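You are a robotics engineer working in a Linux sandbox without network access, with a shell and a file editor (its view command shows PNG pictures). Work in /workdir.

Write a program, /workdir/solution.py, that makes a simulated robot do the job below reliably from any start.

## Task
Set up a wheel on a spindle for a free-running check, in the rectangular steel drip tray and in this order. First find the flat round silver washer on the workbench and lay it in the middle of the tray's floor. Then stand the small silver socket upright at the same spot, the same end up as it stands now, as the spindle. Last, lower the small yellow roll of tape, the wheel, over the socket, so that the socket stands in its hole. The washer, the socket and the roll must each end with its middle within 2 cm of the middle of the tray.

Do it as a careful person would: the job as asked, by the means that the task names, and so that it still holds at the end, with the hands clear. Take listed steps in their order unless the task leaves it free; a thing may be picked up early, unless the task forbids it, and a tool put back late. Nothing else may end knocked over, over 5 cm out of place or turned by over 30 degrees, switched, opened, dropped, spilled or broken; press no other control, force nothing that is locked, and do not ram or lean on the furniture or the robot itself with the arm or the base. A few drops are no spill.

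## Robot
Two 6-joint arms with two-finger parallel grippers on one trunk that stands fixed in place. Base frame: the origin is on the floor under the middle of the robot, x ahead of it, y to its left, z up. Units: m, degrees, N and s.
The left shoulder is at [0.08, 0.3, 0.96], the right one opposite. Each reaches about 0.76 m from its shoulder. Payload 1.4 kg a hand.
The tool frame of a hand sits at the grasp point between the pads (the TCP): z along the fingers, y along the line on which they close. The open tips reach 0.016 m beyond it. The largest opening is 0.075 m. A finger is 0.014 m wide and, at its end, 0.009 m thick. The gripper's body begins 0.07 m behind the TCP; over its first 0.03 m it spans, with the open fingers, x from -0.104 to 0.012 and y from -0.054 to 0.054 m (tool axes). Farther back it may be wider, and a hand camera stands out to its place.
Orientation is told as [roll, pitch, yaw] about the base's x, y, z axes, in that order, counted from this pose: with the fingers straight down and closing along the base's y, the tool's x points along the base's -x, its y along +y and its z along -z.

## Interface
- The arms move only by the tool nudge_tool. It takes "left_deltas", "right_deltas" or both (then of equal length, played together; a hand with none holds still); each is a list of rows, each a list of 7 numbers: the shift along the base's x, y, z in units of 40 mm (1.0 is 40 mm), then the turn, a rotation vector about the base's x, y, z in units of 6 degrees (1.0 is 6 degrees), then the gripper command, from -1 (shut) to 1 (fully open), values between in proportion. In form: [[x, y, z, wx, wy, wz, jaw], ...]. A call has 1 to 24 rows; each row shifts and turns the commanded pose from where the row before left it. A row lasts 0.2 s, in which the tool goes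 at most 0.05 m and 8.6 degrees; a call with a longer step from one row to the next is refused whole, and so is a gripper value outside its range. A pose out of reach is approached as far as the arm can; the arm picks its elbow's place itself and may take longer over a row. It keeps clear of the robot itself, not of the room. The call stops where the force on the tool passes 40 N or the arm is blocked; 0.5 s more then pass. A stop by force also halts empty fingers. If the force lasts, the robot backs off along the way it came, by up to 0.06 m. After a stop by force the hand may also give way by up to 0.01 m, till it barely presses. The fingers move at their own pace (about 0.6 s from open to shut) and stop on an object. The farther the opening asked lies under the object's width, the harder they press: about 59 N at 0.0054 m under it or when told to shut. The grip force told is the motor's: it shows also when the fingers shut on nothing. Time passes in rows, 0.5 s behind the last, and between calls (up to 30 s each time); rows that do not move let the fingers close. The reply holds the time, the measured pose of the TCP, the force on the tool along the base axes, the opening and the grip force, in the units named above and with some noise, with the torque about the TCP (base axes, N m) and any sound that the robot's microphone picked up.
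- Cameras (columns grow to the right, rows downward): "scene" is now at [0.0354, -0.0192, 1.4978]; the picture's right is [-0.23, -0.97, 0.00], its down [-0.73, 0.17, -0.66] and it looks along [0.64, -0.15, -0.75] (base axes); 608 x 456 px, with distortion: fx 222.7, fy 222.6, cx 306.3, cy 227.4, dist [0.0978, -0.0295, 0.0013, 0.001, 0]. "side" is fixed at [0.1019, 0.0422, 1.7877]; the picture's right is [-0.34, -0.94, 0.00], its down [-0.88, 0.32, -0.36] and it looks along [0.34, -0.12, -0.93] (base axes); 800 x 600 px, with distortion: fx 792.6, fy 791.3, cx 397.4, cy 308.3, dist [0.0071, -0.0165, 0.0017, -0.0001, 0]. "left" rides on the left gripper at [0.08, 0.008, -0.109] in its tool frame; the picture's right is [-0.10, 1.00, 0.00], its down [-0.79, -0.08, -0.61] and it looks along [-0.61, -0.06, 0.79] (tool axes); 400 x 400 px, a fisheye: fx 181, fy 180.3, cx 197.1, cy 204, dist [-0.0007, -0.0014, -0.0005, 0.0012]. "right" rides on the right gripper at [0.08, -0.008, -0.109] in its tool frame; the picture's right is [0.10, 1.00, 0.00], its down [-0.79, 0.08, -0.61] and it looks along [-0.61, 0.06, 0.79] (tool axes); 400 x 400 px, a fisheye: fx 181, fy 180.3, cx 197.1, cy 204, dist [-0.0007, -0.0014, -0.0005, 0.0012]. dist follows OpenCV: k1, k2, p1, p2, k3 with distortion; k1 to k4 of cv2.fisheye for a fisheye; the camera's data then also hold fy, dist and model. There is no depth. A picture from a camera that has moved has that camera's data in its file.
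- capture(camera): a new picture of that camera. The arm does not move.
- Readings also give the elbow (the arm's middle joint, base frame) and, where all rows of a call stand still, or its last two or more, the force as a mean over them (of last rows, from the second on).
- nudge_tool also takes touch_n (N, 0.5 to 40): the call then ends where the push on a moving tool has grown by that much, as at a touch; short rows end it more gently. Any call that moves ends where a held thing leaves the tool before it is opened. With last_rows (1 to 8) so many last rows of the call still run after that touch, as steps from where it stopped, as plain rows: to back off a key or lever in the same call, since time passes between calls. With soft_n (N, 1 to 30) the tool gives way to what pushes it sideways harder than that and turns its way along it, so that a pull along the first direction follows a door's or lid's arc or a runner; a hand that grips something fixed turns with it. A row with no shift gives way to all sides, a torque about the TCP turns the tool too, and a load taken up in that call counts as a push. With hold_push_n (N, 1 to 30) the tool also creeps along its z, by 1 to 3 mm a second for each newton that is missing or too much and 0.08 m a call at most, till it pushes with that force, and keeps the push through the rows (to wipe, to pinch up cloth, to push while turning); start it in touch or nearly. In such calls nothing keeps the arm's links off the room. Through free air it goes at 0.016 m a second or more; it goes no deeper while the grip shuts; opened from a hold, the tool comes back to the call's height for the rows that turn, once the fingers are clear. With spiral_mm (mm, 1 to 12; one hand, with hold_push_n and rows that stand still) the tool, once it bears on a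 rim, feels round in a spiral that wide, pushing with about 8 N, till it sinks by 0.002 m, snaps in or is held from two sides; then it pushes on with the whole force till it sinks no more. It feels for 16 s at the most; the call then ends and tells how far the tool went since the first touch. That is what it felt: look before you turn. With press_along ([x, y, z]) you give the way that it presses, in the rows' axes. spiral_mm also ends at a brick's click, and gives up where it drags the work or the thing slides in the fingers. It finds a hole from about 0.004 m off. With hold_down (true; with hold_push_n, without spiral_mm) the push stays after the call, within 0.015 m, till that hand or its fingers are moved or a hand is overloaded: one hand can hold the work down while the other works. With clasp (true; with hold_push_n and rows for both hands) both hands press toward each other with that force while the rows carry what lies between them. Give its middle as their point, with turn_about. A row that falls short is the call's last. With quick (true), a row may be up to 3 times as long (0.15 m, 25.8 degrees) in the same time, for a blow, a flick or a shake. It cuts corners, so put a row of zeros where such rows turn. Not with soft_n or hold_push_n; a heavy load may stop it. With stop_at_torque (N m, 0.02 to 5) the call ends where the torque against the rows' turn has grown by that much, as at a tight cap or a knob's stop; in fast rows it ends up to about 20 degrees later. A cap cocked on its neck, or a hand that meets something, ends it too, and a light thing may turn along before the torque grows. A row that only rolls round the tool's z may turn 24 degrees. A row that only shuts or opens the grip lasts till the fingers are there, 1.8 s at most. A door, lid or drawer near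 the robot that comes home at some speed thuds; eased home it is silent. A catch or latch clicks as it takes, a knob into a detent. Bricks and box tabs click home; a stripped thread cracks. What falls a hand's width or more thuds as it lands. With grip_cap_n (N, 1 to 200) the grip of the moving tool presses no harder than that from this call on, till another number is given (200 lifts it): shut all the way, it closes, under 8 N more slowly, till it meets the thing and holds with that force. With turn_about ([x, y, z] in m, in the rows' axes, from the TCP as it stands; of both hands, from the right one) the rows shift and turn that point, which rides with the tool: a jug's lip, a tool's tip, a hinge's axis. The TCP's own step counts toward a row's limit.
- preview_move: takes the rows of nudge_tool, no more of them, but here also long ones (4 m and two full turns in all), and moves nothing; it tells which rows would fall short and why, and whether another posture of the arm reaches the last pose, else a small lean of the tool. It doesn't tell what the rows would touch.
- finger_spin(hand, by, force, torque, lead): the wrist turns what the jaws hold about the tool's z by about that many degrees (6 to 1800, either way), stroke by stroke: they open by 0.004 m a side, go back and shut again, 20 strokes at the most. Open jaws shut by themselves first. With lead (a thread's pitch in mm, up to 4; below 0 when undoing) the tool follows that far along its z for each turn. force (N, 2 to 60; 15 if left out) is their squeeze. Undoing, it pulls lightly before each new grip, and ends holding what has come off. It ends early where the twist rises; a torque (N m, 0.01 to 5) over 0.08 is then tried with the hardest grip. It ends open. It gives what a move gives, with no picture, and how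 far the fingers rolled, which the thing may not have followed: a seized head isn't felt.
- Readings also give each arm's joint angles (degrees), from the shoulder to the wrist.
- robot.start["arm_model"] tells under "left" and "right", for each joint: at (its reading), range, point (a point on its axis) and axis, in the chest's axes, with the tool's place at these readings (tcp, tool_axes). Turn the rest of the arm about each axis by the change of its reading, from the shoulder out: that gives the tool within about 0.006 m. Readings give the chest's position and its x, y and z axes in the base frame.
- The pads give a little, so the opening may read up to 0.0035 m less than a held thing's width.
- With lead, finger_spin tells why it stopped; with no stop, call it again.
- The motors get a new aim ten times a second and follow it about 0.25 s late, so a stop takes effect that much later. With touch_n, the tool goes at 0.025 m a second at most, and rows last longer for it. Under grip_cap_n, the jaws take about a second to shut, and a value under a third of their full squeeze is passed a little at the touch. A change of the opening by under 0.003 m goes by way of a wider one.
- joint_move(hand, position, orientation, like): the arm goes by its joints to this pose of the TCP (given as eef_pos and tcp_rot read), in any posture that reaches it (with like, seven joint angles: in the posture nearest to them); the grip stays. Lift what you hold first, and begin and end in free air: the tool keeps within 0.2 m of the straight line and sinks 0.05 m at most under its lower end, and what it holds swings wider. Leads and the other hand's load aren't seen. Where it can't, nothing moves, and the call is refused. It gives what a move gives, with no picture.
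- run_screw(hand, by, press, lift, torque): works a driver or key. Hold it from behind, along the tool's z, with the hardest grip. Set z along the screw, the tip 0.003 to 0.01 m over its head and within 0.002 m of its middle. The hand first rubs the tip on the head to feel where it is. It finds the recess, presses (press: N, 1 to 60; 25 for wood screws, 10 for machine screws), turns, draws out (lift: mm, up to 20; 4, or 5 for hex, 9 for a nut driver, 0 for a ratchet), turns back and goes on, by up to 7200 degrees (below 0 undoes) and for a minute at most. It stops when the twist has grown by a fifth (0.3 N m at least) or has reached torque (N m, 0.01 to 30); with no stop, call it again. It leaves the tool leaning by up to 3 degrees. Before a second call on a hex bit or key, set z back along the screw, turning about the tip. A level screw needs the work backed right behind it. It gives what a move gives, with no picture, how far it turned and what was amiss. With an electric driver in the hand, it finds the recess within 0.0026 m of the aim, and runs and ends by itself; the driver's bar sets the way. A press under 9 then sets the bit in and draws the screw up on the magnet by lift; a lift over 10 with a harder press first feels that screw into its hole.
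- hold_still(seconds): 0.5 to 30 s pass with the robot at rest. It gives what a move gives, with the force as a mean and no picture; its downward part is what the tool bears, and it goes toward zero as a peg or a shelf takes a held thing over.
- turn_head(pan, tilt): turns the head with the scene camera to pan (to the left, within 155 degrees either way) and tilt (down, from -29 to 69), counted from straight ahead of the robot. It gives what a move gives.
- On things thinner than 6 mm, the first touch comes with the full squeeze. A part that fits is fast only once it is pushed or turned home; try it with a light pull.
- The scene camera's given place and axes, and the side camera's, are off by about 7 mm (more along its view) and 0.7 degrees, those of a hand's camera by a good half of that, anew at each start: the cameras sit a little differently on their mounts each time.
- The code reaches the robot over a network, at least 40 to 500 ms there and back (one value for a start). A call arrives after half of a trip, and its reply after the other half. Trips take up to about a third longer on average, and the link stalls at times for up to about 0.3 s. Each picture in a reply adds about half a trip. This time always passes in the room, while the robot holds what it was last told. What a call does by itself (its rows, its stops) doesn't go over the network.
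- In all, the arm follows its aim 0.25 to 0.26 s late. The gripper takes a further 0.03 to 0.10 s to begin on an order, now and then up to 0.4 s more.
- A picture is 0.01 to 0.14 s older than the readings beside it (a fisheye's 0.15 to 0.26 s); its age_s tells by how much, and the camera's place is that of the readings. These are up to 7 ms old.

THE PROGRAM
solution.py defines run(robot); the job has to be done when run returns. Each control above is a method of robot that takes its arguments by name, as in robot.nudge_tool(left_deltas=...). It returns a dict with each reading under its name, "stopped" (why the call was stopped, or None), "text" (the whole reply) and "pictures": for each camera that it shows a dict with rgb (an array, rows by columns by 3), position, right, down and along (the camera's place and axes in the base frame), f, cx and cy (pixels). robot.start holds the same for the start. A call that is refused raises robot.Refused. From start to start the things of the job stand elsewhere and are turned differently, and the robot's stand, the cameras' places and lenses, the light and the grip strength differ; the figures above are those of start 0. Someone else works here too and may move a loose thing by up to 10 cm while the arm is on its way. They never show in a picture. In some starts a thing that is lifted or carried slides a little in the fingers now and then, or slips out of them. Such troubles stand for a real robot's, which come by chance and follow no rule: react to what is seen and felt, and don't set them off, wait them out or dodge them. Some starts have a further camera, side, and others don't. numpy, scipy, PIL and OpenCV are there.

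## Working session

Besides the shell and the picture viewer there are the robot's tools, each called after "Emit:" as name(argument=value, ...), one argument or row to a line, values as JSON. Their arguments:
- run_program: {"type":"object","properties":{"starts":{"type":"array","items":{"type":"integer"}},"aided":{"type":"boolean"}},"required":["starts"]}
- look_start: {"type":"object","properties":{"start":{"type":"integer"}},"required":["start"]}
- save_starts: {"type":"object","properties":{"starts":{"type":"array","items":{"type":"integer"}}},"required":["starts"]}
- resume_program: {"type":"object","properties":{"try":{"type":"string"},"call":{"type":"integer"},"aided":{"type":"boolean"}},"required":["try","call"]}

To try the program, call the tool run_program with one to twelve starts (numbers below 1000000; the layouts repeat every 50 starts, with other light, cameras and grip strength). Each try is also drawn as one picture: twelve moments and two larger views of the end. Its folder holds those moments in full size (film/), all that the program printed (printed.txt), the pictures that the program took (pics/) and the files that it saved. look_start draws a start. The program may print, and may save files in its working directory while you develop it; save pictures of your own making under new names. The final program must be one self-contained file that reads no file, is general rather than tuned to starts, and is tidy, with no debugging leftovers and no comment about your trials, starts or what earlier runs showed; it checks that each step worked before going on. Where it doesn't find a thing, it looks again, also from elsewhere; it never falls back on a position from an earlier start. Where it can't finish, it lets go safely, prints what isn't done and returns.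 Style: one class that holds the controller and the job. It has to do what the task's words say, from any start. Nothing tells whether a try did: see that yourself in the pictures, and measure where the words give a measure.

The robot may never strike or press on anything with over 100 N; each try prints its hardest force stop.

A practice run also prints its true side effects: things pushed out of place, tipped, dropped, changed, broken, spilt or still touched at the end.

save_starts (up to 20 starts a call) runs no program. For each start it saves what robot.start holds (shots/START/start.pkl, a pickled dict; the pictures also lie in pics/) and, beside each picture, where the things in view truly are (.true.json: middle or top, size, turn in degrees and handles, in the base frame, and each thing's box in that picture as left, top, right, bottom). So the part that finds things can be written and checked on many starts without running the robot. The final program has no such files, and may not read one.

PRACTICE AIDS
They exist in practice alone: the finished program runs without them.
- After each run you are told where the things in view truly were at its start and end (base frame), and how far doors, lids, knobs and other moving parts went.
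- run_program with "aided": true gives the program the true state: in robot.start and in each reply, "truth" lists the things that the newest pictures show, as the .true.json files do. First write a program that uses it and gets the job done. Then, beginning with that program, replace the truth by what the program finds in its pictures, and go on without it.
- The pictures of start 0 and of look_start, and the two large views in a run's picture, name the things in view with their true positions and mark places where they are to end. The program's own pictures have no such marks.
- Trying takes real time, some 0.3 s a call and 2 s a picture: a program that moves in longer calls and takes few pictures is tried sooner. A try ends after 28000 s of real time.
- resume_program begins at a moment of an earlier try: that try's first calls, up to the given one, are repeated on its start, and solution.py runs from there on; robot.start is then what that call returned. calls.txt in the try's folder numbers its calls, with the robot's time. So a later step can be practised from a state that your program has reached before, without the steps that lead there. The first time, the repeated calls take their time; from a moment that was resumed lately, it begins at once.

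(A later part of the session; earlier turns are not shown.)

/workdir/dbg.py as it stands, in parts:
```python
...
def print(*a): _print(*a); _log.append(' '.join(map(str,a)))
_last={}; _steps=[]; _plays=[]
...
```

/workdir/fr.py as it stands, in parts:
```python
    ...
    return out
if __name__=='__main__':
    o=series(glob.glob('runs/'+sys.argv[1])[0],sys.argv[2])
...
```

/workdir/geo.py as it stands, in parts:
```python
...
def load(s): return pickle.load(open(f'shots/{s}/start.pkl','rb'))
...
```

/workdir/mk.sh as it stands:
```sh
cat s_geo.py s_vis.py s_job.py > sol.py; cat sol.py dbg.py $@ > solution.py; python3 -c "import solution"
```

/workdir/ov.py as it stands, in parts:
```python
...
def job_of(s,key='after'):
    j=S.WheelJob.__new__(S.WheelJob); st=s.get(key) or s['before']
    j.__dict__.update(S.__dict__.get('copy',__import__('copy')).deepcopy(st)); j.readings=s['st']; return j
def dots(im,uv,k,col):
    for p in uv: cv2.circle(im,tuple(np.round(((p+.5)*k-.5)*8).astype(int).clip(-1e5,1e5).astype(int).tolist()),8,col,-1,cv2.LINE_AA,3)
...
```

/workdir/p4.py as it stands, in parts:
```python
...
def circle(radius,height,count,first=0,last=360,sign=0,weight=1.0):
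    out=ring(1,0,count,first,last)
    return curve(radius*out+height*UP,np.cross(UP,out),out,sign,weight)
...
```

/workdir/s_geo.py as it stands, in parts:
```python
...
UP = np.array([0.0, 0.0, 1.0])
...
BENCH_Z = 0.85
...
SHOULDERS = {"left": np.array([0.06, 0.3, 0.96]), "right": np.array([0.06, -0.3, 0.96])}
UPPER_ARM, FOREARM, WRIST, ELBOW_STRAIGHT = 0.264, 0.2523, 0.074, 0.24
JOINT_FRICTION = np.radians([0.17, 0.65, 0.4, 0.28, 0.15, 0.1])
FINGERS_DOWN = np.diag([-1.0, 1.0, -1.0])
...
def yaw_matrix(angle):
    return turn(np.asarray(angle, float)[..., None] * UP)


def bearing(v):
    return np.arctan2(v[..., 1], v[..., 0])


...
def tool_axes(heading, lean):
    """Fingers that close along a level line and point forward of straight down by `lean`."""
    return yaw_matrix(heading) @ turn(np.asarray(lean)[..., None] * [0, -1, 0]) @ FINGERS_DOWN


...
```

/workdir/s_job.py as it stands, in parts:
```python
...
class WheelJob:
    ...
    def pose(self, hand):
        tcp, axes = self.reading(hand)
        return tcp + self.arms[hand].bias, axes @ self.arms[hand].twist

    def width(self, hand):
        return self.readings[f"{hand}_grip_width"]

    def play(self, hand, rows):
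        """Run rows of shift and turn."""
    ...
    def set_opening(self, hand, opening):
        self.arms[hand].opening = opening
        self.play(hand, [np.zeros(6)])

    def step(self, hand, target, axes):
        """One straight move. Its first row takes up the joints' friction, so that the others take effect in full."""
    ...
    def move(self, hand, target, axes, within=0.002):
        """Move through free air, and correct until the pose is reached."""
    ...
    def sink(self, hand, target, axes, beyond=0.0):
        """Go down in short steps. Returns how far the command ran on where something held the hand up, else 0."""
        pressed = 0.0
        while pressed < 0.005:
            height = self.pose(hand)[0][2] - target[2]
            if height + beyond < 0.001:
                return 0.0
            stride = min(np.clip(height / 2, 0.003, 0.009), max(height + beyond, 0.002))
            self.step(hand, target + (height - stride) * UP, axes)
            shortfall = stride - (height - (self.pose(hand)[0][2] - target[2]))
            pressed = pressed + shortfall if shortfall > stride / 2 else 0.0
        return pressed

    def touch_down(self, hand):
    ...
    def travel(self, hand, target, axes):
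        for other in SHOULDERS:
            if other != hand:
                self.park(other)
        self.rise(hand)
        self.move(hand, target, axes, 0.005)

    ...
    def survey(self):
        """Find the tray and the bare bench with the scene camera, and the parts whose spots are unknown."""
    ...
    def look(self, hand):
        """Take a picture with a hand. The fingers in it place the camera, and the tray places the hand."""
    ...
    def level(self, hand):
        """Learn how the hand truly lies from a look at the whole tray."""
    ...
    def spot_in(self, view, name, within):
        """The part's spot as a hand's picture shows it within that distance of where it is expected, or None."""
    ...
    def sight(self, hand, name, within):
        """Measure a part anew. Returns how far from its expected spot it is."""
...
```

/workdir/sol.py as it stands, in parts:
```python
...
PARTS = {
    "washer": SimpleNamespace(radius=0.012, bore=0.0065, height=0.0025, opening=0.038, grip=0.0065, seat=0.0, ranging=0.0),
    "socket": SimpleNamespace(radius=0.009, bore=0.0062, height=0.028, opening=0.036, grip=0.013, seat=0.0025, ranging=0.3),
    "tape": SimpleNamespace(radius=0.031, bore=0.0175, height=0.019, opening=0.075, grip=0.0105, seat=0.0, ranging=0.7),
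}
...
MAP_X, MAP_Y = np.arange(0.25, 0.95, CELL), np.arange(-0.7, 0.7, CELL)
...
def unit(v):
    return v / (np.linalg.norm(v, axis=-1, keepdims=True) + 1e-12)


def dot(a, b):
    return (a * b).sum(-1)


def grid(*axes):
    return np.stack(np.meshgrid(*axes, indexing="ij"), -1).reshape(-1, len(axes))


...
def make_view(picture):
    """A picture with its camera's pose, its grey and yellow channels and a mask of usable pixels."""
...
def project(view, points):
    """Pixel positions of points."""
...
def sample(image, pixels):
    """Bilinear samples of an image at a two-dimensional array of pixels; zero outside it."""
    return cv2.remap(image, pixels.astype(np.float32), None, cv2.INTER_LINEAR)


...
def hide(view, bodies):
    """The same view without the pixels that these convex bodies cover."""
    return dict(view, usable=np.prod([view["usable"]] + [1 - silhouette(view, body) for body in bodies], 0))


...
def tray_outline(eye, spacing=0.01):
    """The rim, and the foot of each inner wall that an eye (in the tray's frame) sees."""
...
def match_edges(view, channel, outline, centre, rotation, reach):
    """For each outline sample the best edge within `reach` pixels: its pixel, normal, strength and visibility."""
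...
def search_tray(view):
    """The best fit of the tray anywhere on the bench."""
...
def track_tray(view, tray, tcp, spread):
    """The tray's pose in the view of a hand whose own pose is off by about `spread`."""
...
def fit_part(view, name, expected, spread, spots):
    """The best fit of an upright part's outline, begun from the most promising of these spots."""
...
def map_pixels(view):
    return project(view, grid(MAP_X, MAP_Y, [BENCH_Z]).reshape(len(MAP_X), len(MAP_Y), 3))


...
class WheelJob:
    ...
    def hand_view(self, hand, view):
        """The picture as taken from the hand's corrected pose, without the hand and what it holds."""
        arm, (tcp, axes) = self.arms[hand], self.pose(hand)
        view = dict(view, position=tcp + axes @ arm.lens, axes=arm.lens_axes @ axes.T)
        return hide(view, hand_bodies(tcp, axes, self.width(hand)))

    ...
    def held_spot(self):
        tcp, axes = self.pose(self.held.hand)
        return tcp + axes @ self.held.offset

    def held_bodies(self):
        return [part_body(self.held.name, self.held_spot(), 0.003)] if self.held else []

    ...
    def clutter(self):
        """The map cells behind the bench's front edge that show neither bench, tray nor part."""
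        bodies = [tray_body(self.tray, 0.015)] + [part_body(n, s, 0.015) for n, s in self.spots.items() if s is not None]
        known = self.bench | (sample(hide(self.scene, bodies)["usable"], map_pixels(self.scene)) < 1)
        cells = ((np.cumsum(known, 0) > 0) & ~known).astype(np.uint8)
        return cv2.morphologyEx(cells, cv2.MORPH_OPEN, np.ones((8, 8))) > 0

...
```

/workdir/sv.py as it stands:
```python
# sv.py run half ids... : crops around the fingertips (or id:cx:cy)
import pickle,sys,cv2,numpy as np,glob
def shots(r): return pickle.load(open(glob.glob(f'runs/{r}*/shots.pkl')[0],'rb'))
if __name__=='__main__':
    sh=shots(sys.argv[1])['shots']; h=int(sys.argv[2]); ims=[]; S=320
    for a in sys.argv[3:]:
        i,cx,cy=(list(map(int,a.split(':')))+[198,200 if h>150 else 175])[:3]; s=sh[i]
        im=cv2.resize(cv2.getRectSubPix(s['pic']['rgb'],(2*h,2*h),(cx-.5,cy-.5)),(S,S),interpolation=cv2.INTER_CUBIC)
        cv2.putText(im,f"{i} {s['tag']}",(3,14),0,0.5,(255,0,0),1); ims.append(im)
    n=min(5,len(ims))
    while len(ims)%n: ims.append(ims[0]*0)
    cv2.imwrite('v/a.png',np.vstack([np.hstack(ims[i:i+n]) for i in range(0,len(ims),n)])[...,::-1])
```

Emit:
run_program(
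  starts=[0],
  aided=true,
)

```text
start 0: the program ran to its end; ended at 383 s after 319 calls; force stops 0; side effects: none; picture: runs/011_start0/film.png
truly, at the start (base frame, m): washer middle [0.5, -0.319, 0.851], turned 8.0 degrees; drip tray top [0.472, -0.105, 0.854], turned 83.0 degrees; socket middle [0.573, 0.161, 0.864], turned 10.0 degrees; insulating tape middle [0.457, 0.182, 0.859], turned -55.0 degrees; drip tray middle [0.472, -0.105, 0.875], turned 83.0 degrees; sponge middle [0.69, 0.37, 0.866]; filter bowl middle [0.69, 0.225, 0.91], turned -90.0 degrees; metal sleeve middle [0.69, -0.185, 0.905], turned -78.0 degrees; scouring pad middle [0.695, -0.405, 0.855]; filter bowl middle [0.8, 0.24, 0.91], turned -90.0 degrees; steel parts dish middle [0.75, 0.51, 0.871], turned -90.0 degrees; metal sleeve middle [0.75, -0.275, 0.905], turned -88.0 degrees
truly, at the end (base frame, m): 
truly, parts that move: sander trigger turns from 0 (shut) to 6 (open) degrees: -0 at the start, -0 to -0 on the way, -0 at the end
L28 off 2 tray True dz 0.6 rel [-17.4  -2.9] hover [ 0.5  2.2] w 31.2/2.2 6.4s 31.2/1.8 22.6/1.7 0.2 ([0.437, -0.289, 0.851], 0)
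L28 off -3 tray False dz -0.7 rel [-1.8 -3.1] hover [-2.3 -1.1] w 22.1/2.2 6.1s 22.1/2.2 19.9/12.0 19.9 ([0.43, -0.286, 0.863], 2)
L28 off 6 tray False dz 0.3 rel [ 4.6  0.5] hover [ 5.6  0.6] w 28.1/2.4 6.3s 28.1/2.0 22.7/16.2 22.5 ([0.43, -0.289, 0.864], 3)
L28 off -5 tray False dz 0.8 rel [-5.8 -0.3] hover [-4.6  0.2] w 0.0/9.7 3.5s 0.0/10.2 0.0/10.1 0.0 ([0.431, -0.285, 0.851], 0)
L28 off 9 tray False dz 1.5 rel [ 8.4 -1.2] hover [ 10.3   0.4] w 8.5/0.1 3.1s 0.5/45.7 0.5/45.6 0.5 ([0.51, -0.289, 0.851], 180)
L28 off -2 tray True dz 6.6 rel [-10.5   0.3] hover [-6.6  0.8] w 20.7/6.5 3.0s 20.7/6.0 20.3/10.8 20.3 ([0.508, -0.29, 0.878], 179)
L28 off 7 tray False dz -1.9 rel [ 7.7  0.6] hover [ 7.2  0.2] w 0.2/13.0 2.9s 0.2/13.2 0.2/13.6 0.2 ([0.525, -0.292, 0.851], 180)
L40 off 1 tray False dz 11.0 rel [-12.6   7.8] hover [-1.7 -1.2] w 0.0/30.3 3.0s 0.0/30.0 0.0/30.1 0.0 ([0.525, -0.292, 0.851], 180)
L40 off -2 tray False dz 10.0 rel [-9.0  1.3] hover [-4.9 -1.9] w 22.7/4.7 1.8s 22.7/5.0 22.6/11.4 22.6 ([0.528, -0.292, 0.892], 179)
L40 off 4 tray False dz -0.7 rel [ 8.3  0.4] hover [ 3.6 -0.1] w 0.0/40.8 2.6s 0.0/39.9 0.0/40.3 0.0 []
L40 off -4 tray False dz 10.5 rel [-24.1  -7.1] hover [-6.9 -0.9] w 0.0/30.8 2.8s 0.0/30.8 0.0/31.4 0.0 []
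L40 off 6 tray False dz -3.9 rel [ 11.6   0.3] hover [ 6.8 -0.0] w 0.3/38.1 2.6s 0.3/38.1 0.3/37.6 0.3 []
L16 off -2 tray False dz -0.5 rel [-1.4 -1.7] hover [-2.2 -1.5] w 22.8/5.3 2.5s 22.8/5.6 22.7/10.8 22.7 ([0.553, -0.297, 0.869], 179)
L16 off 10 tray True dz 0.0 rel [10.4 -3.9] hover [ 7.2 -2.6] w 0.0/40.4 3.1s 0.0/40.5 0.0/40.0 0.0 []
L16 off -5 tray False dz -5.4 rel [-1.1  0.4] hover [-4.2  0.3] w 0.0/18.4 3.4s 0.0/18.7 0.0/18.8 0.0 ([0.544, -0.296, 0.851], 180)
L16 off 13 tray True dz -1.7 rel [15.2 -0.4] hover [11.7 -1.0] w 0.0/30.3 3.4s 0.0/30.1 0.0/29.9 0.0 []
calls 319 time 383.2
```

```bash
cd /workdir && python3 - <<'E'
s=open('s_job.py').read()
s=s.replace("""        pressed = 0.0
        while pressed < 0.005:
            height = self.pose(hand)[0][2] - target[2]
            if height + beyond < 0.001:""","""        pressed = 0.0
        while True:
            height = self.pose(hand)[0][2] - target[2]
            if pressed > (0.007 if height < 0.004 else 0.014):
                return pressed
            if height + beyond < 0.001:""")
s=s.replace("""stride / 2 else 0.0
        return pressed
""","""stride / 2 else 0.0
""")
open('s_job.py','w').write(s)
s=open('s_geo.py').read()
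s=s.replace("[0.17, 0.65, 0.4, 0.28, 0.15, 0.1]","[0.14, 0.7, 0.45, 0.33, 0.15, 0.1]")
open('s_geo.py','w').write(s)
E
cat > x_wash.py <<'E'

class Exp(Dbg):
    def shut(s,h,cap,o):
        s.readings=s.robot.nudge_tool(**{h+'_deltas':[[0,0,0,0,0,0,2*o/.075-1]]},grip_cap_n=cap); s.arms[h].opening=o
        return f'{s.width(h)*1e3:.1f}/{s.readings[h+"_gripper_force"]}'
    def run(s):
        s.survey(); h='right'; s.level(h); n='washer'; mode=s.spots[n][0]>.52
        HEEL=np.array([.007,0,.016]); arm=s.arms[h]
        for lean,off in [(28,2),(28,-2),(28,5),(28,-4),(28,7),(28,-6),(28,9),(40,1),(40,-2),(40,4),(40,-4),(40,6),(28,-3),(28,6)]:
          try:
            hd=bearing(s.spots[n]-SHOULDERS[h])-0.1; A=tool_axes(hd,np.radians(lean)); fw=yaw_matrix(hd)[:,0]
            over=lambda z:s.spots[n]+z*UP-A@HEEL-off*1e-3*fw
            s.set_opening(h,.036); s.travel(h,over(.06),A); s.sight(h,n,.04); s1=s.spots[n].copy()
            s.move(h,over(.014),A); pr=s.sink(h,over(0),A,.014); s.play(h,[np.r_[(pr-.003)*UP,0,0,0]])
            s.tag=f'L{lean} o{off}'
            v=s.look(h); t,B=s.pose(h); heel=t+B@HEEL; dz=heel[2]-BENCH_Z
            arm.bias=arm.bias-dz*UP; v=dict(v,position=v['position']-dz*UP); heel[2]=BENCH_Z; t=s.pose(h)[0]
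            p=s.spot_in(v,n,.012); f=_last['fit_part']; rel=(f.centre-heel)@yaw_matrix(hd); rel1=(s1-heel)@yaw_matrix(hd)
            t0=s.readings['time']; w=s.shut(h,200,.0218) if mode else s.shut(h,9,.014); t1=s.readings['time']
            s.step(h,t+.02*UP,A); s.look(h); w3=s.width(h)
            tr=[x for x in s.robot.truth if x['name']=='washer']
            print(f'L{lean} {off} dz {dz*1e3:.1f} rel',rel[:2]*1e3,'hov',rel1[:1]*1e3,f'w {w} {t1-t0:.1f}s {w3*1e3:.1f}',tr and (tr[0]['centre'],tr[0]['tilt']))
            s.sink(h,t+.002*UP,A,.0); s.shut(h,200,.036)
          except RuntimeError as e: print(e)
Dbg=Exp
E
sh mk.sh x_wash.py
```

```text
(no output)
```

Emit:
run_program(
  starts=[0,10],
  aided=true,
)

```text
start 0: the program ran to its end; ended at 318 s after 274 calls; force stops 0; side effects: none; picture: runs/012_start0/film.png
truly, at the start (base frame, m): washer middle [0.5, -0.319, 0.851], turned 8.0 degrees; drip tray top [0.472, -0.105, 0.854], turned 83.0 degrees; socket middle [0.573, 0.161, 0.864], turned 10.0 degrees; insulating tape middle [0.457, 0.182, 0.859], turned -55.0 degrees; drip tray middle [0.472, -0.105, 0.875], turned 83.0 degrees; sponge middle [0.69, 0.37, 0.866]; filter bowl middle [0.69, 0.225, 0.91], turned -90.0 degrees; metal sleeve middle [0.69, -0.185, 0.905], turned -78.0 degrees; scouring pad middle [0.695, -0.405, 0.855]; filter bowl middle [0.8, 0.24, 0.91], turned -90.0 degrees; steel parts dish middle [0.75, 0.51, 0.871], turned -90.0 degrees; metal sleeve middle [0.75, -0.275, 0.905], turned -88.0 degrees
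truly, at the end (base frame, m): washer middle [0.501, -0.313, 0.851], turned -66.0 degrees; drip tray top [0.472, -0.105, 0.854], turned 83.0 degrees; socket middle [0.573, 0.161, 0.864], turned 10.0 degrees; insulating tape middle [0.457, 0.182, 0.859], turned -55.0 degrees; drip tray middle [0.472, -0.105, 0.875], turned 83.0 degrees; scouring pad middle [0.695, -0.405, 0.855]; metal sleeve middle [0.69, -0.185, 0.905], turned -78.0 degrees; metal sleeve middle [0.75, -0.275, 0.905], turned -88.0 degrees; metal sleeve middle [0.805, -0.19, 0.905], turned -98.0 degrees; filter housing middle [0.755, 0.015, 0.995], turned -86.0 degrees; dust cap middle [0.72, -0.68, 0.858], turned -90.0 degrees; belt sander middle [0.819, -0.482, 0.868], turned -90.0 degrees; sander trigger middle [0.901, -0.443, 0.902], turned to -0.0 degrees (shut 0.0, open 6.0)
truly, parts that move: sander trigger turns from 0 (shut) to 6 (open) degrees: -0 at the start, -0 to -0 on the way, -0 at the end
L28 2 dz 0.5 rel [-1.2  1.4] hov [ 2.2] w 22.8/6.3 2.5s 22.8 ([0.498, -0.321, 0.864], 1)
L28 -2 dz 0.4 rel [-1.7 -0.8] hov [-0.7] w 22.7/6.9 2.6s 22.7 ([0.494, -0.318, 0.863], 1)
L28 5 dz 0.7 rel [ 5.9  1.2] hov [ 7.1] w 22.8/7.9 2.6s 22.8 ([0.492, -0.318, 0.865], 1)
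L28 -4 dz 0.5 rel [-5.8  0.7] hov [-5.4] w 17.2/0.0 3.2s 13.5 ([0.485, -0.316, 0.851], 0)
L28 7 dz 0.1 rel [ 6.8  0.0] hov [ 7.6] w 13.8/0.0 2.5s 13.7 ([0.492, -0.316, 0.851], 0)
L28 -6 dz 0.4 rel [-7.3  1.4] hov [-7.1] w 15.6/1.5 3.5s 18.5 ([0.487, -0.317, 0.851], 0)
L28 9 dz 0.3 rel [10.0 -1.6] hov [ 10.5] w 15.7/0.0 2.7s 15.6 ([0.502, -0.317, 0.851], 0)
L40 1 dz 0.1 rel [ 1.7 -1.2] hov [ 1.9] w 22.8/12.2 1.8s 22.8 ([0.497, -0.316, 0.865], 2)
the right arm stopped: stopped in row 3 (right hand): the held thing left the tool; the commanded pose is now the measured one
L40 4 dz -0.2 rel [ 3.8  0.2] hov [ 3.7] w 22.8/8.8 1.8s 22.8 ([0.49, -0.315, 0.863], 1)
L40 -4 dz 0.1 rel [-4.0 -0.5] hov [-4.4] w 15.3/0.2 2.2s 13.4 ([0.484, -0.315, 0.851], 0)
L40 6 dz -0.4 rel [ 6.0 -1.1] hov [ 6.3] w 15.7/0.3 2.9s 15.2 ([0.497, -0.314, 0.851], 0)
L28 -3 dz 0.4 rel [-3.2  0.9] hov [-2.8] w 20.0/8.2 2.5s 20.0 ([0.493, -0.315, 0.867], 2)
L28 6 dz 0.3 rel [ 6.1 -0.9] hov [ 6.3] w 13.2/0.2 2.6s 13.2 ([0.501, -0.313, 0.851], 0)
calls 274 time 317.9

start 10: the program ran to its end; ended at 327 s after 287 calls; force stops 0; side effects: none; picture: runs/012_start10/film.png
truly, at the start (base frame, m): washer middle [0.533, -0.33, 0.851], turned -69.0 degrees; drip tray top [0.473, -0.013, 0.854], turned -68.0 degrees; socket middle [0.449, 0.269, 0.864], turned 103.0 degrees; insulating tape middle [0.527, 0.246, 0.859], turned 119.0 degrees; filter bowl middle [0.69, 0.325, 0.91], turned -90.0 degrees; drip tray middle [0.473, -0.013, 0.875], turned -68.0 degrees; sponge middle [0.69, 0.47, 0.866]; dust cap middle [0.72, -0.58, 0.858], turned -90.0 degrees; filter bowl middle [0.8, 0.34, 0.91], turned -90.0 degrees; filter housing middle [0.755, 0.115, 0.995], turned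 -86.0 degrees; scouring pad middle [0.695, -0.305, 0.855]; nut middle [0.742, 0.59, 0.868], turned -50.0 degrees
truly, at the end (base frame, m): washer middle [0.542, -0.361, 0.851], turned -69.0 degrees; drip tray top [0.473, -0.013, 0.854], turned -68.0 degrees; socket middle [0.449, 0.269, 0.864], turned 103.0 degrees; insulating tape middle [0.527, 0.246, 0.859], turned 119.0 degrees; scouring pad middle [0.695, -0.305, 0.855]; metal sleeve middle [0.75, -0.175, 0.905], turned -88.0 degrees; dust cap middle [0.72, -0.58, 0.858], turned -90.0 degrees; metal sleeve middle [0.69, -0.085, 0.905], turned -78.0 degrees; drip tray middle [0.473, -0.013, 0.875], turned -68.0 degrees; belt sander middle [0.819, -0.382, 0.868], turned -90.0 degrees; sander trigger middle [0.901, -0.343, 0.902], turned to -0.0 degrees (shut 0.0, open 6.0); metal sleeve middle [0.805, -0.09, 0.905], turned -98.0 degrees
truly, parts that move: sander trigger turns from 0 (shut) to 6 (open) degrees: -0 at the start, -0 to -0 on the way, -0 at the end
L28 2 dz 2.5 rel [-0.0  0.5] hov [ 2.4] w 23.2/14.8 1.2s 23.2 ([0.532, -0.33, 0.864], 1)
L28 -2 dz -0.2 rel [-1.0 -0.2] hov [-2.2] w 23.0/13.8 1.2s 23.0 ([0.528, -0.331, 0.864], 2)
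L28 5 dz -0.1 rel [ 5.7 -0.1] hov [ 5.9] w 22.1/0.5 1.3s 21.9 ([0.54, -0.337, 0.851], 0)
L28 -4 dz 0.3 rel [-4.0  1.9] hov [-3.9] w 22.1/0.1 1.3s 22.1 ([0.537, -0.341, 0.851], 0)
L28 7 dz -0.4 rel [ 7.3 -1.8] hov [ 6.7] w 21.9/0.2 1.3s 21.9 ([0.539, -0.346, 0.851], 0)
L28 -6 dz 0.6 rel [-5.8  0.5] hov [-5.5] w 22.4/0.0 1.4s 22.4 ([0.539, -0.347, 0.851], 0)
L28 9 dz -0.4 rel [ 10.5   0.8] hov [ 10.3] w 22.0/0.1 1.3s 22.0 ([0.539, -0.351, 0.851], 0)
L40 1 dz -1.7 rel [ 3.4 -1.4] hov [ 1.0] w 22.8/6.6 2.1s 22.8 ([0.539, -0.349, 0.866], 1)
L40 -2 dz 0.1 rel [-1.8 -0.9] hov [-2.4] w 22.8/6.8 1.8s 22.8 ([0.536, -0.35, 0.863], 2)
L40 4 dz -0.4 rel [ 3.9 -0.1] hov [ 3.4] w 22.6/7.0 1.9s 22.6 ([0.531, -0.348, 0.862], 3)
the right arm stopped: stopped in row 1 (right hand): the held thing left the tool; the commanded pose is now the measured one
L40 6 dz 0.1 rel [ 5.8  1.2] hov [ 5.7] w 22.1/0.1 1.5s 22.1 ([0.539, -0.351, 0.851], 0)
L28 -3 dz 1.9 rel [-4.2  1.7] hov [-2.6] w 21.7/0.1 1.3s 21.7 ([0.536, -0.354, 0.851], 0)
L28 6 dz -0.4 rel [ 6.7  1.0] hov [ 6.4] w 21.8/0.1 1.3s 21.8 ([0.542, -0.361, 0.851], 0)
calls 287 time 327.3
```

```bash
cd /workdir && cat > tf.py <<'E'
import sys; from ov import *
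def refit(s):
    j=job_of(s,'before'); h=s['cam']; a=j.arms[h]; a.lens=s['after']['arms'][h].lens
    v=S.hide(j.hand_view(h,S.make_view(s['pic'])),j.held_bodies()); tcp=j.pose(h)[0]
    sp=[0.005,0.005,0.004,0.012,0.012,0.012] if a.levelled else [0.012,0.012,0.006,0.06,0.06,0.06]
    return j,v,S.track_tray(v,j.tray,tcp,np.array(sp))
if __name__=='__main__':
  ims=[]
  for a in sys.argv[1:]:
    if '_' in a: r=a; sh=shots(r)['shots']; continue
    s=sh[int(a)]; j,v,f=refit(s); o=S.tray_outline((v['position']-f.centre)@f.rotation); uv=S.project(v,o['points']@f.rotation.T+f.centre)
    fd,n,st,seen=S.match_edges(v,'grey',o,f.centre,f.rotation,1.5); ok=(st>4)&(np.abs(S.dot(fd-uv,n))<.7)
    lo=uv[seen].min(0)-12; hi=uv[seen].max(0)+12; c=(lo+hi)/2; w=max(hi[0]-lo[0],(hi[1]-lo[1])*1.3); k=540/w
    M=np.array([[k,0,270-k*c[0]],[0,k,208-k*c[1]]]); im=cv2.warpAffine(s['pic']['rgb'],M,(540,416),flags=cv2.INTER_CUBIC)
    P=uv*k+M[:,2]; dots(im,P[seen&ok][::2],1,(0,255,0)); dots(im,P[seen&~ok][::2],1,(255,0,0))
    cv2.putText(im,f"{r} {a} {f.support:.2f} {f.shown:.2f}",(3,14),0,0.5,(255,255,0),1); ims.append(im); print(r,a,(f.change[:3]*1e3).round(1),np.degrees(f.change[3:]).round(1))
  while len(ims)%3: ims.append(ims[0]*0)
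  cv2.imwrite('v/a.png',np.vstack([np.hstack(ims[i:i+3]) for i in range(0,len(ims),3)])[...,::-1])
E
python3 tf.py 009_start4 2 3 12 009_start8 2 009_start6 3 008_start10 13
```

```text
009_start4 2 [-0.6  4.8  2.1] [ 0.7  0.7 -0.2]
009_start4 3 [-0.8 -0.2  2.1] [ 0.4  0.2 -0.1]
009_start4 12 [ 0.8 -0.9  0. ] [ 0.1 -0.  -0.2]
009_start8 2 [ 3.  -2.8  0.6] [ 0.1 -0.3 -0.5]
009_start6 3 [-0.4  1.   0.8] [ 0.1 -0.2  0.1]
008_start10 13 [ 1.  -3.2 -1.4] [-0.1 -0.4 -0.3]
```

View /workdir/v/a.png

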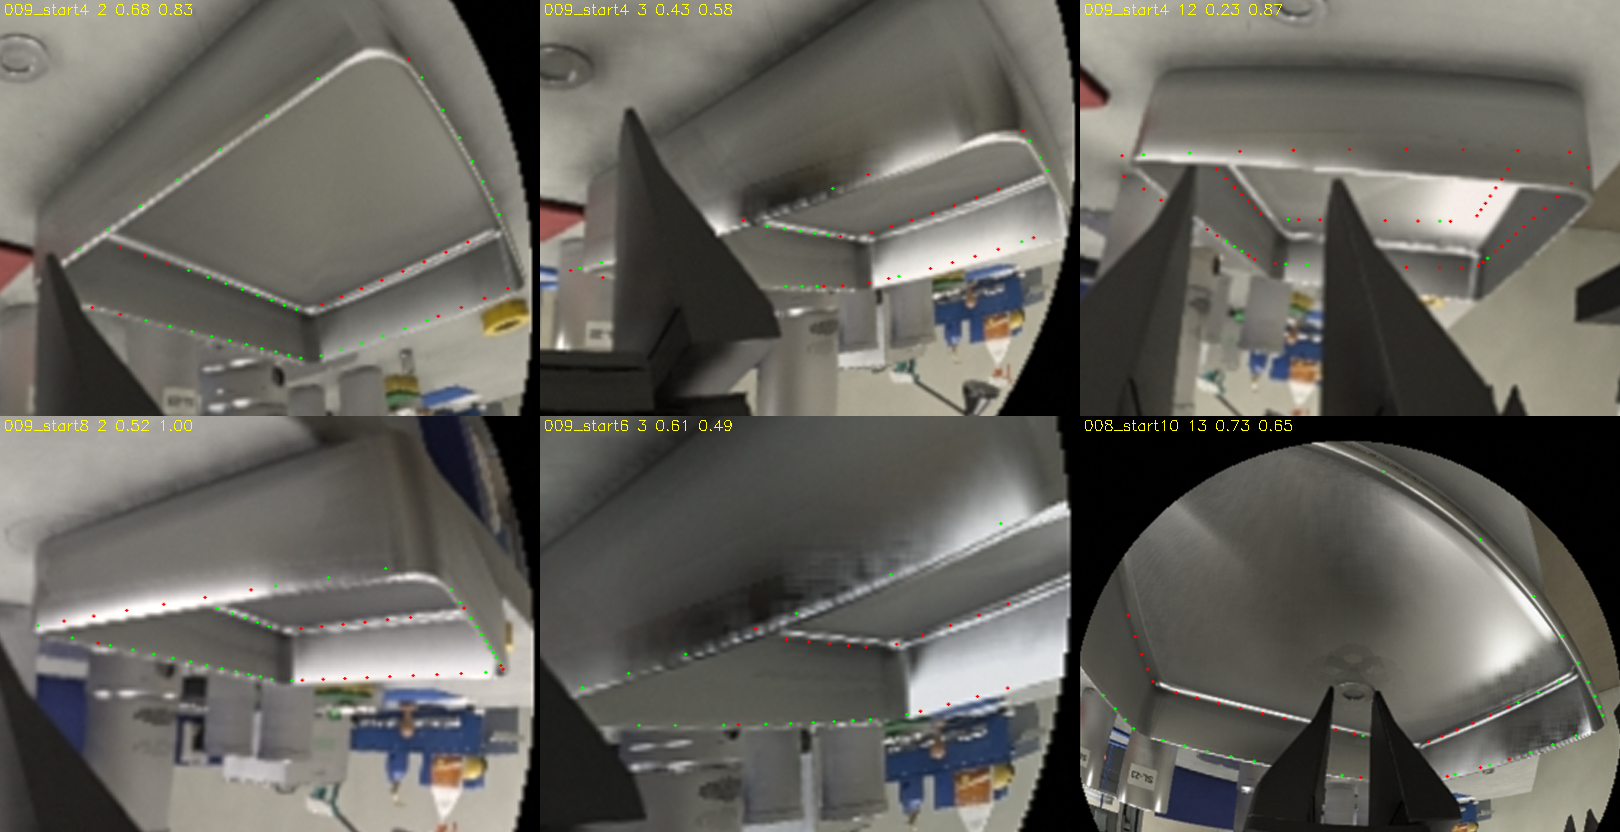

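```bash
cd /workdir && cat > bm.py <<'E'
import sys,glob,pickle; from ov import *
class R:
    def __init__(s,p): s.p=p
    def turn_head(s,**k): pass
    def capture(s,camera): return dict(pictures=dict(scene=s.p))
def surveyed(s):
    j=job_of(s,'before'); j.robot=R(s['pic']); j.park=lambda h:None; j.spots=dict.fromkeys(S.PARTS); j.held=None; j.lying=None
    j.ruled_out={n:[] for n in S.PARTS}; j.tray=None; j.misses=0; j.survey(); return j
def surveys():
    seen={}
    for r in sorted(glob.glob('runs/*/shots.pkl')):
        k=r.split('/')[1]
        if int(k[:3])>=8 and k.split('start')[1] not in seen:
            seen[k.split('start')[1]]=(k,pickle.load(open(r,'rb'))['shots'][0])
    return list(seen.values())
if __name__=='__main__':
  ims=[]
  for k,s in surveys()[int(sys.argv[1]):int(sys.argv[2])]:
    j=surveyed(s); top=S.sample(s['pic']['rgb'],S.map_pixels(j.scene)).astype(float)
    top[j.bench]*=[.6,1,.6]; top[j.clutter()]*=[1,.5,.5]
    im=cv2.resize(top.astype(np.uint8)[::-1,::-1],None,fx=1.9,fy=1.9)
    for n,p in j.spots.items():
        if p is not None: cv2.circle(im,(int((S.MAP_Y[-1]-p[1])/S.CELL*1.9+1),int((S.MAP_X[-1]-p[0])/S.CELL*1.9+1)),14,(0,0,255),1)
    cv2.putText(im,k,(3,14),0,0.5,(255,255,0),1); ims.append(im)
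  while len(ims)%3: ims.append(ims[0]*0)
  cv2.imwrite('v/a.png',np.vstack([np.hstack(ims[i:i+3]) for i in range(0,len(ims),3)])[...,::-1])
E
python3 bm.py 0 12
```

```text
Traceback (most recent call last):
  File "/workdir/bm.py", line 19, in <module>
    j=surveyed(s); top=S.sample(s['pic']['rgb'],S.map_pixels(j.scene)).astype(float)
  File "/workdir/bm.py", line 8, in surveyed
    j.ruled_out={n:[] for n in S.PARTS}; j.tray=None; j.misses=0; j.survey(); return j
                                                                  ~~~~~~~~^^
  File "/workdir/sol.py", line 586, in survey
    raise RuntimeError("the tray is not to be seen")
RuntimeError: the tray is not to be seen
```

View /workdir/v/a.png

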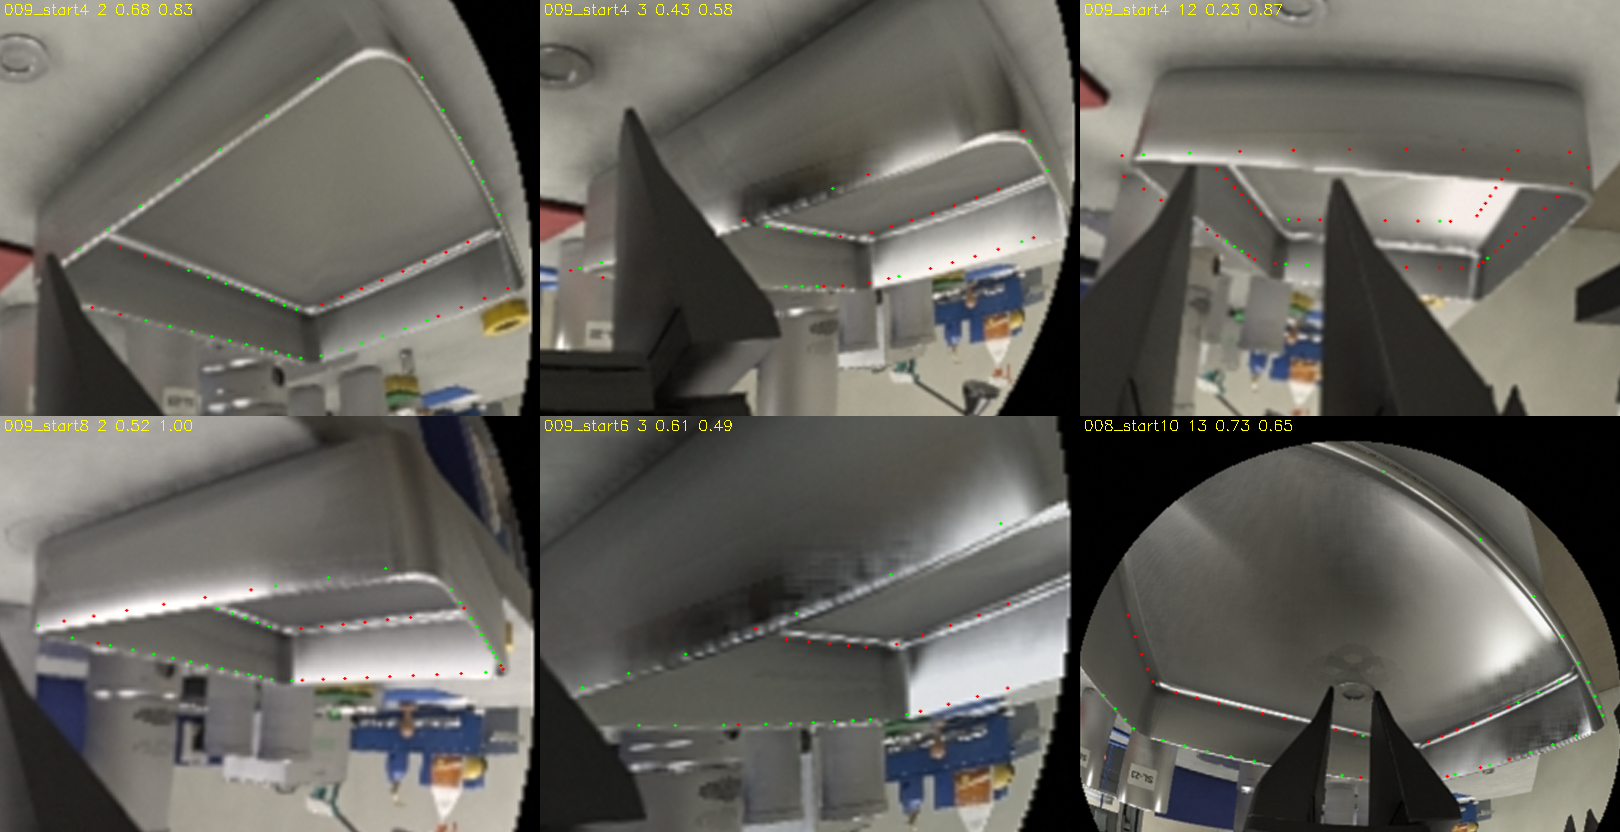

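```bash
cd /workdir && python3 - <<'E'
from bm import *
for k,s in surveys():
    f=S.search_tray(S.make_view(s['pic'])); t=[t for t in s['truth'] if t['name']=='drip tray']
    print(k,round(f.support,2),f.centre.round(3),t[0].get('top',t[0].get('centre')) if t else None, round(s['pic']['f']), s['pic']['rgb'].shape)
E
```

```text
008_start0 0.93 [ 0.472 -0.105  0.851] [0.472, -0.105, 0.854] 223 (456, 608, 3)
008_start10 0.95 [ 0.478 -0.021  0.845] [0.473, -0.013, 0.854] 242 (456, 608, 3)
008_start15 0.86 [ 0.43  -0.096  0.844] [0.425, -0.095, 0.854] 259 (456, 608, 3)
008_start19 0.64 [ 0.432 -0.036  0.838] [0.436, -0.038, 0.854] 229 (456, 608, 3)
009_start1 0.87 [ 0.494 -0.153  0.851] [0.49, -0.15, 0.854] 255 (456, 608, 3)
009_start2 0.9 [ 0.516 -0.074  0.842] [0.501, -0.073, 0.854] 233 (456, 608, 3)
009_start3 0.9 [ 0.544 -0.055  0.847] [0.523, -0.051, 0.854] 264 (456, 608, 3)
009_start4 0.87 [ 0.518 -0.113  0.835] [0.506, -0.12, 0.854] 254 (456, 608, 3)
009_start5 0.92 [ 0.472 -0.193  0.839] [0.469, -0.197, 0.854] 278 (456, 608, 3)
009_start6 0.91 [ 0.534 -0.12   0.851] [0.528, -0.125, 0.854] 290 (456, 608, 3)
009_start7 0.91 [0.526 0.02  0.842] [0.516, 0.028, 0.854] 255 (456, 608, 3)
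009_start8 0.91 [0.588 0.06  0.845] [0.594, 0.043, 0.854] 269 (456, 608, 3)
010_start57 0.91 [0.52  0.027 0.852] [0.516, 0.028, 0.854] 234 (456, 608, 3)
```

```bash
cd /workdir && python3 - <<'E'
from bm import *
ims=[]
for r,i in (('008_start19',0),('008_start19',1),('008_start15',0)):
    s=shots(r)['shots'][i]; v=S.make_view(s['pic']); f=S.search_tray(v)
    o=S.tray_outline((v['position']-f.centre)@f.rotation); uv=S.project(v,o['points']@f.rotation.T+f.centre)
    fd,n,st,seen=S.match_edges(v,'grey',o,f.centre,f.rotation,1.5); ok=(st>4)&(np.abs(S.dot(fd-uv,n))<.7)
    c=uv.mean(0); k=3.3; M=np.array([[k,0,270-k*c[0]],[0,k,208-k*c[1]]]); im=cv2.warpAffine(s['pic']['rgb'],M,(540,416),flags=cv2.INTER_CUBIC)
    P=uv*k+M[:,2]; dots(im,P[seen&ok][::2],1,(0,255,0)); dots(im,P[seen&~ok][::2],1,(255,0,0)); ims.append(im); print(f.support)
cv2.imwrite('v/a.png',np.hstack(ims)[...,::-1])
E
```

```text
0.6441977679531963
0.8899199430353026
0.8596695874357158
```

View /workdir/v/a.png

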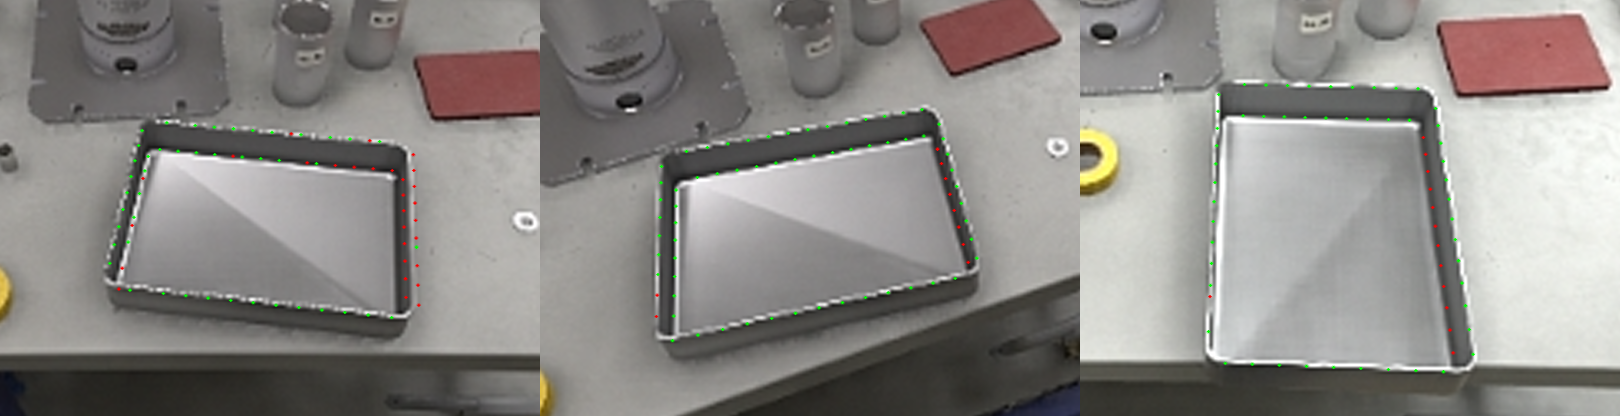

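```bash
cd /workdir && python3 - <<'E'
from ov import *
ims=[]
def crop(s,c,h=20):
    return cv2.resize(cv2.getRectSubPix(s['pic']['rgb'],(2*h,2*h),(float(c[0]),float(c[1]))),(320,320),interpolation=cv2.INTER_CUBIC)
for r,ids in (('008_start0',(12,13,14)),('008_start10',(20,21,25))):
    sh=shots(r)['shots']
    for i in ids:
        s=sh[i]; j=job_of(s); v=j.hand_view(s['cam'],S.make_view(s['pic'])); p=j.held_spot() if j.held else j.spots['socket']
        ims.append(crop(s,S.project(v,p+.014*S.UP),24))
sh=shots('007_start10')['shots']
L=[]
for i,s in enumerate(sh):
    t=[t for t in s['truth'] or [] if t['name']=='socket' and t.get('tilt',0)>60]
    if t and s['cam']!='scene' and 'after' in s:
        j=job_of(s); v=j.hand_view(s['cam'],S.make_view(s['pic'])); c=np.array(t[0]['centre'])+j.tray.centre*[1,1,0]-[.473,-.013,0]
        L.append((np.linalg.norm(c-v['position']),i,S.project(v,c),t[0]))
L.sort(key=lambda x:x[0]); print([(round(a,2),i) for a,i,_,_ in L],L[0][3] if L else '')
for d,i,c,t in L[:4]: ims.append(crop(sh[i],c,24))
while len(ims)%5: ims.append(ims[0]*0)
cv2.imwrite('v/a.png',np.vstack([np.hstack(ims[i:i+5]) for i in range(0,len(ims),5)])[::-1,::-1,::-1])
E
```

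```text
[(np.float64(0.19), 22), (np.float64(0.19), 24), (np.float64(0.2), 23), (np.float64(0.22), 28), (np.float64(0.28), 26)] {'name': 'socket', 'centre': [0.485, 0.012, 0.862], 'size': [0.019, 0.018, 0.028], 'yaw': -47.0, 'tilt': 90, 'foot_top_z': [0.849, 0.875]}
```

View /workdir/v/a.png

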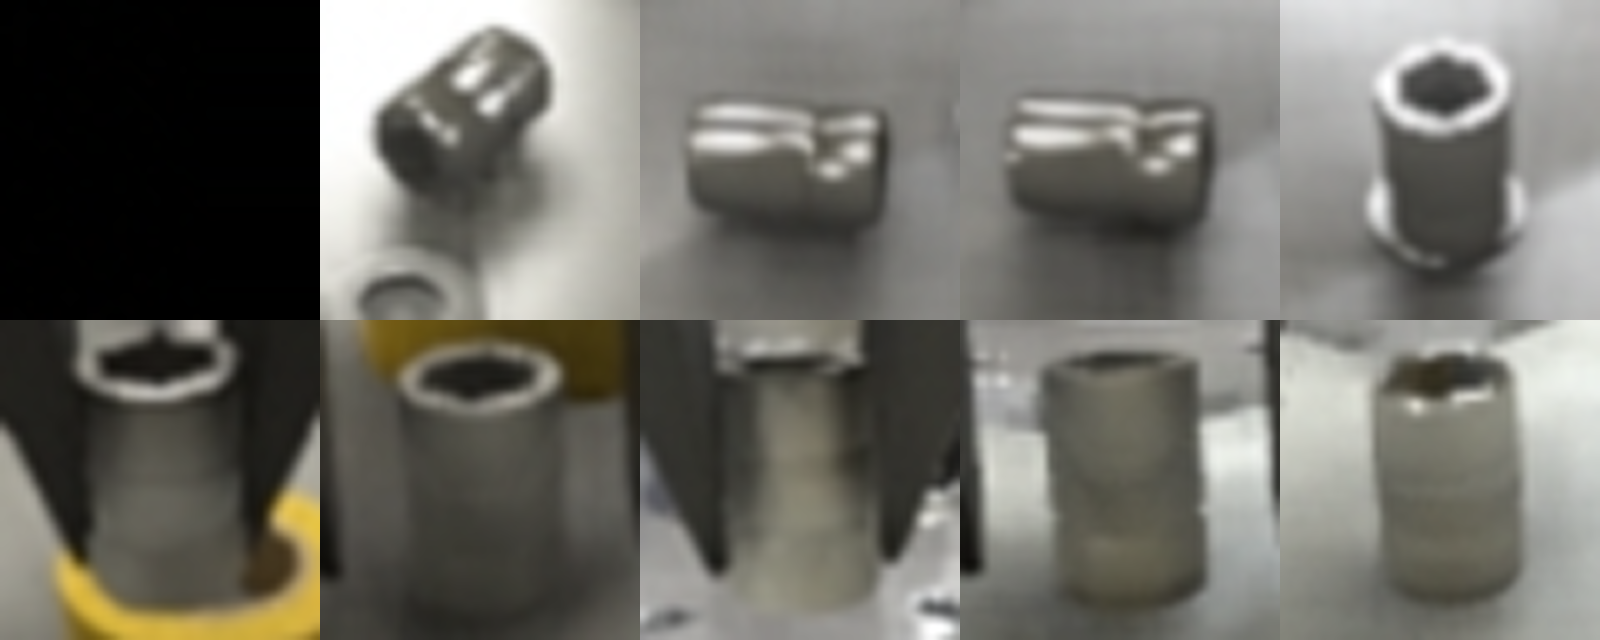

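```bash
cd /workdir && cat > rg.py <<'E'
import glob,pickle; from ov import *
TN={'washer':'washer','socket':'socket','tape':'insulating tape'}
R={}
for r in sorted(glob.glob('runs/00[89]*/shots.pkl')+glob.glob('runs/012*/shots.pkl')):
    tr=None
    for s in pickle.load(open(r,'rb'))['shots'][:45]:
        for t in s['truth'] or []:
            if t['name']=='drip tray': tr=t
        if s['cam']=='scene' or 'after' not in s or tr is None: continue
        j=job_of(s); h=s['cam']; v=j.hand_view(h,S.make_view(s['pic']))
        if np.allclose(s['before']['arms'][h].twist,s['after']['arms'][h].twist): continue
        a=np.radians(tr['yaw']); d=(S.bearing(j.tray.rotation[:,0])-a+np.pi/2)%np.pi-np.pi/2
        for n in S.PARTS:
            t=[t for t in s['truth'] if t['name']==TN[n] and t['tilt']<4]
            if not t: continue
            p=S.yaw_matrix(d)@(np.array(t[0]['centre'])-S.PARTS[n].height/2*S.UP-[*tr.get('top',tr.get('centre'))[:2],.85])+j.tray.centre
            if np.linalg.norm(p-j.pose(h)[0])>.1 or n not in s['tag'] and not (n=='washer' and s['tag'][0]=='L'): continue
            f=S.fit_part(v,n,lambda q:p,[.012,.012,.012,.015,.015,1e-4],p+S.grid(*[np.arange(-.004,.0041,.001)]*3))
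            ray=S.unit(p-v['position']); held=j.held is not None and j.held.name==n
            R.setdefault((n,held),[]).append(((f.centre-p)@ray*1e3,np.linalg.norm(np.cross(f.centre-p,ray))*1e3,f.score,f.support))
for k,x in R.items():
    x=np.array(x); print(k,len(x),'range err pct',np.percentile(x[:,0],[10,25,50,75,90]).round(1),'across',np.percentile(x[:,1],[50,90]).round(1),'score',np.percentile(x[:,2],[5,50]).round(2),'sup',np.percentile(x[:,3],[5,50]).round(2))
E
time python3 rg.py
```

```text
('washer', False) 55 range err pct [-3.1 -1.   1.2  2.6  3.4] across [1.1 2. ] score [0.42 0.68] sup [0.64 0.77]
('washer', True) 28 range err pct [-0.   0.4  2.6  4.8  6.4] across [1.9 3.8] score [0.24 0.43] sup [0.41 0.6 ]
('socket', False) 20 range err pct [-4.3 -2.2 -1.3  0.4  1.5] across [1.4 3.7] score [0.46 0.63] sup [0.53 0.75]
('socket', True) 22 range err pct [-2.7 -1.8 -0.6 -0.1  1.5] across [1.9 3.3] score [0.21 0.35] sup [0.43 0.68]
('tape', False) 22 range err pct [-3.  -2.7 -1.5  0.4  1.7] across [1.8 4.2] score [0.67 0.74] sup [0.51 0.61]
('tape', True) 29 range err pct [-4.  -1.6 -0.8  1.4  2. ] across [1.2 3.2] score [0.5  0.54] sup [0.47 0.6 ]
real	0m23.484s
user	0m22.663s
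sys	0m0.811s
```

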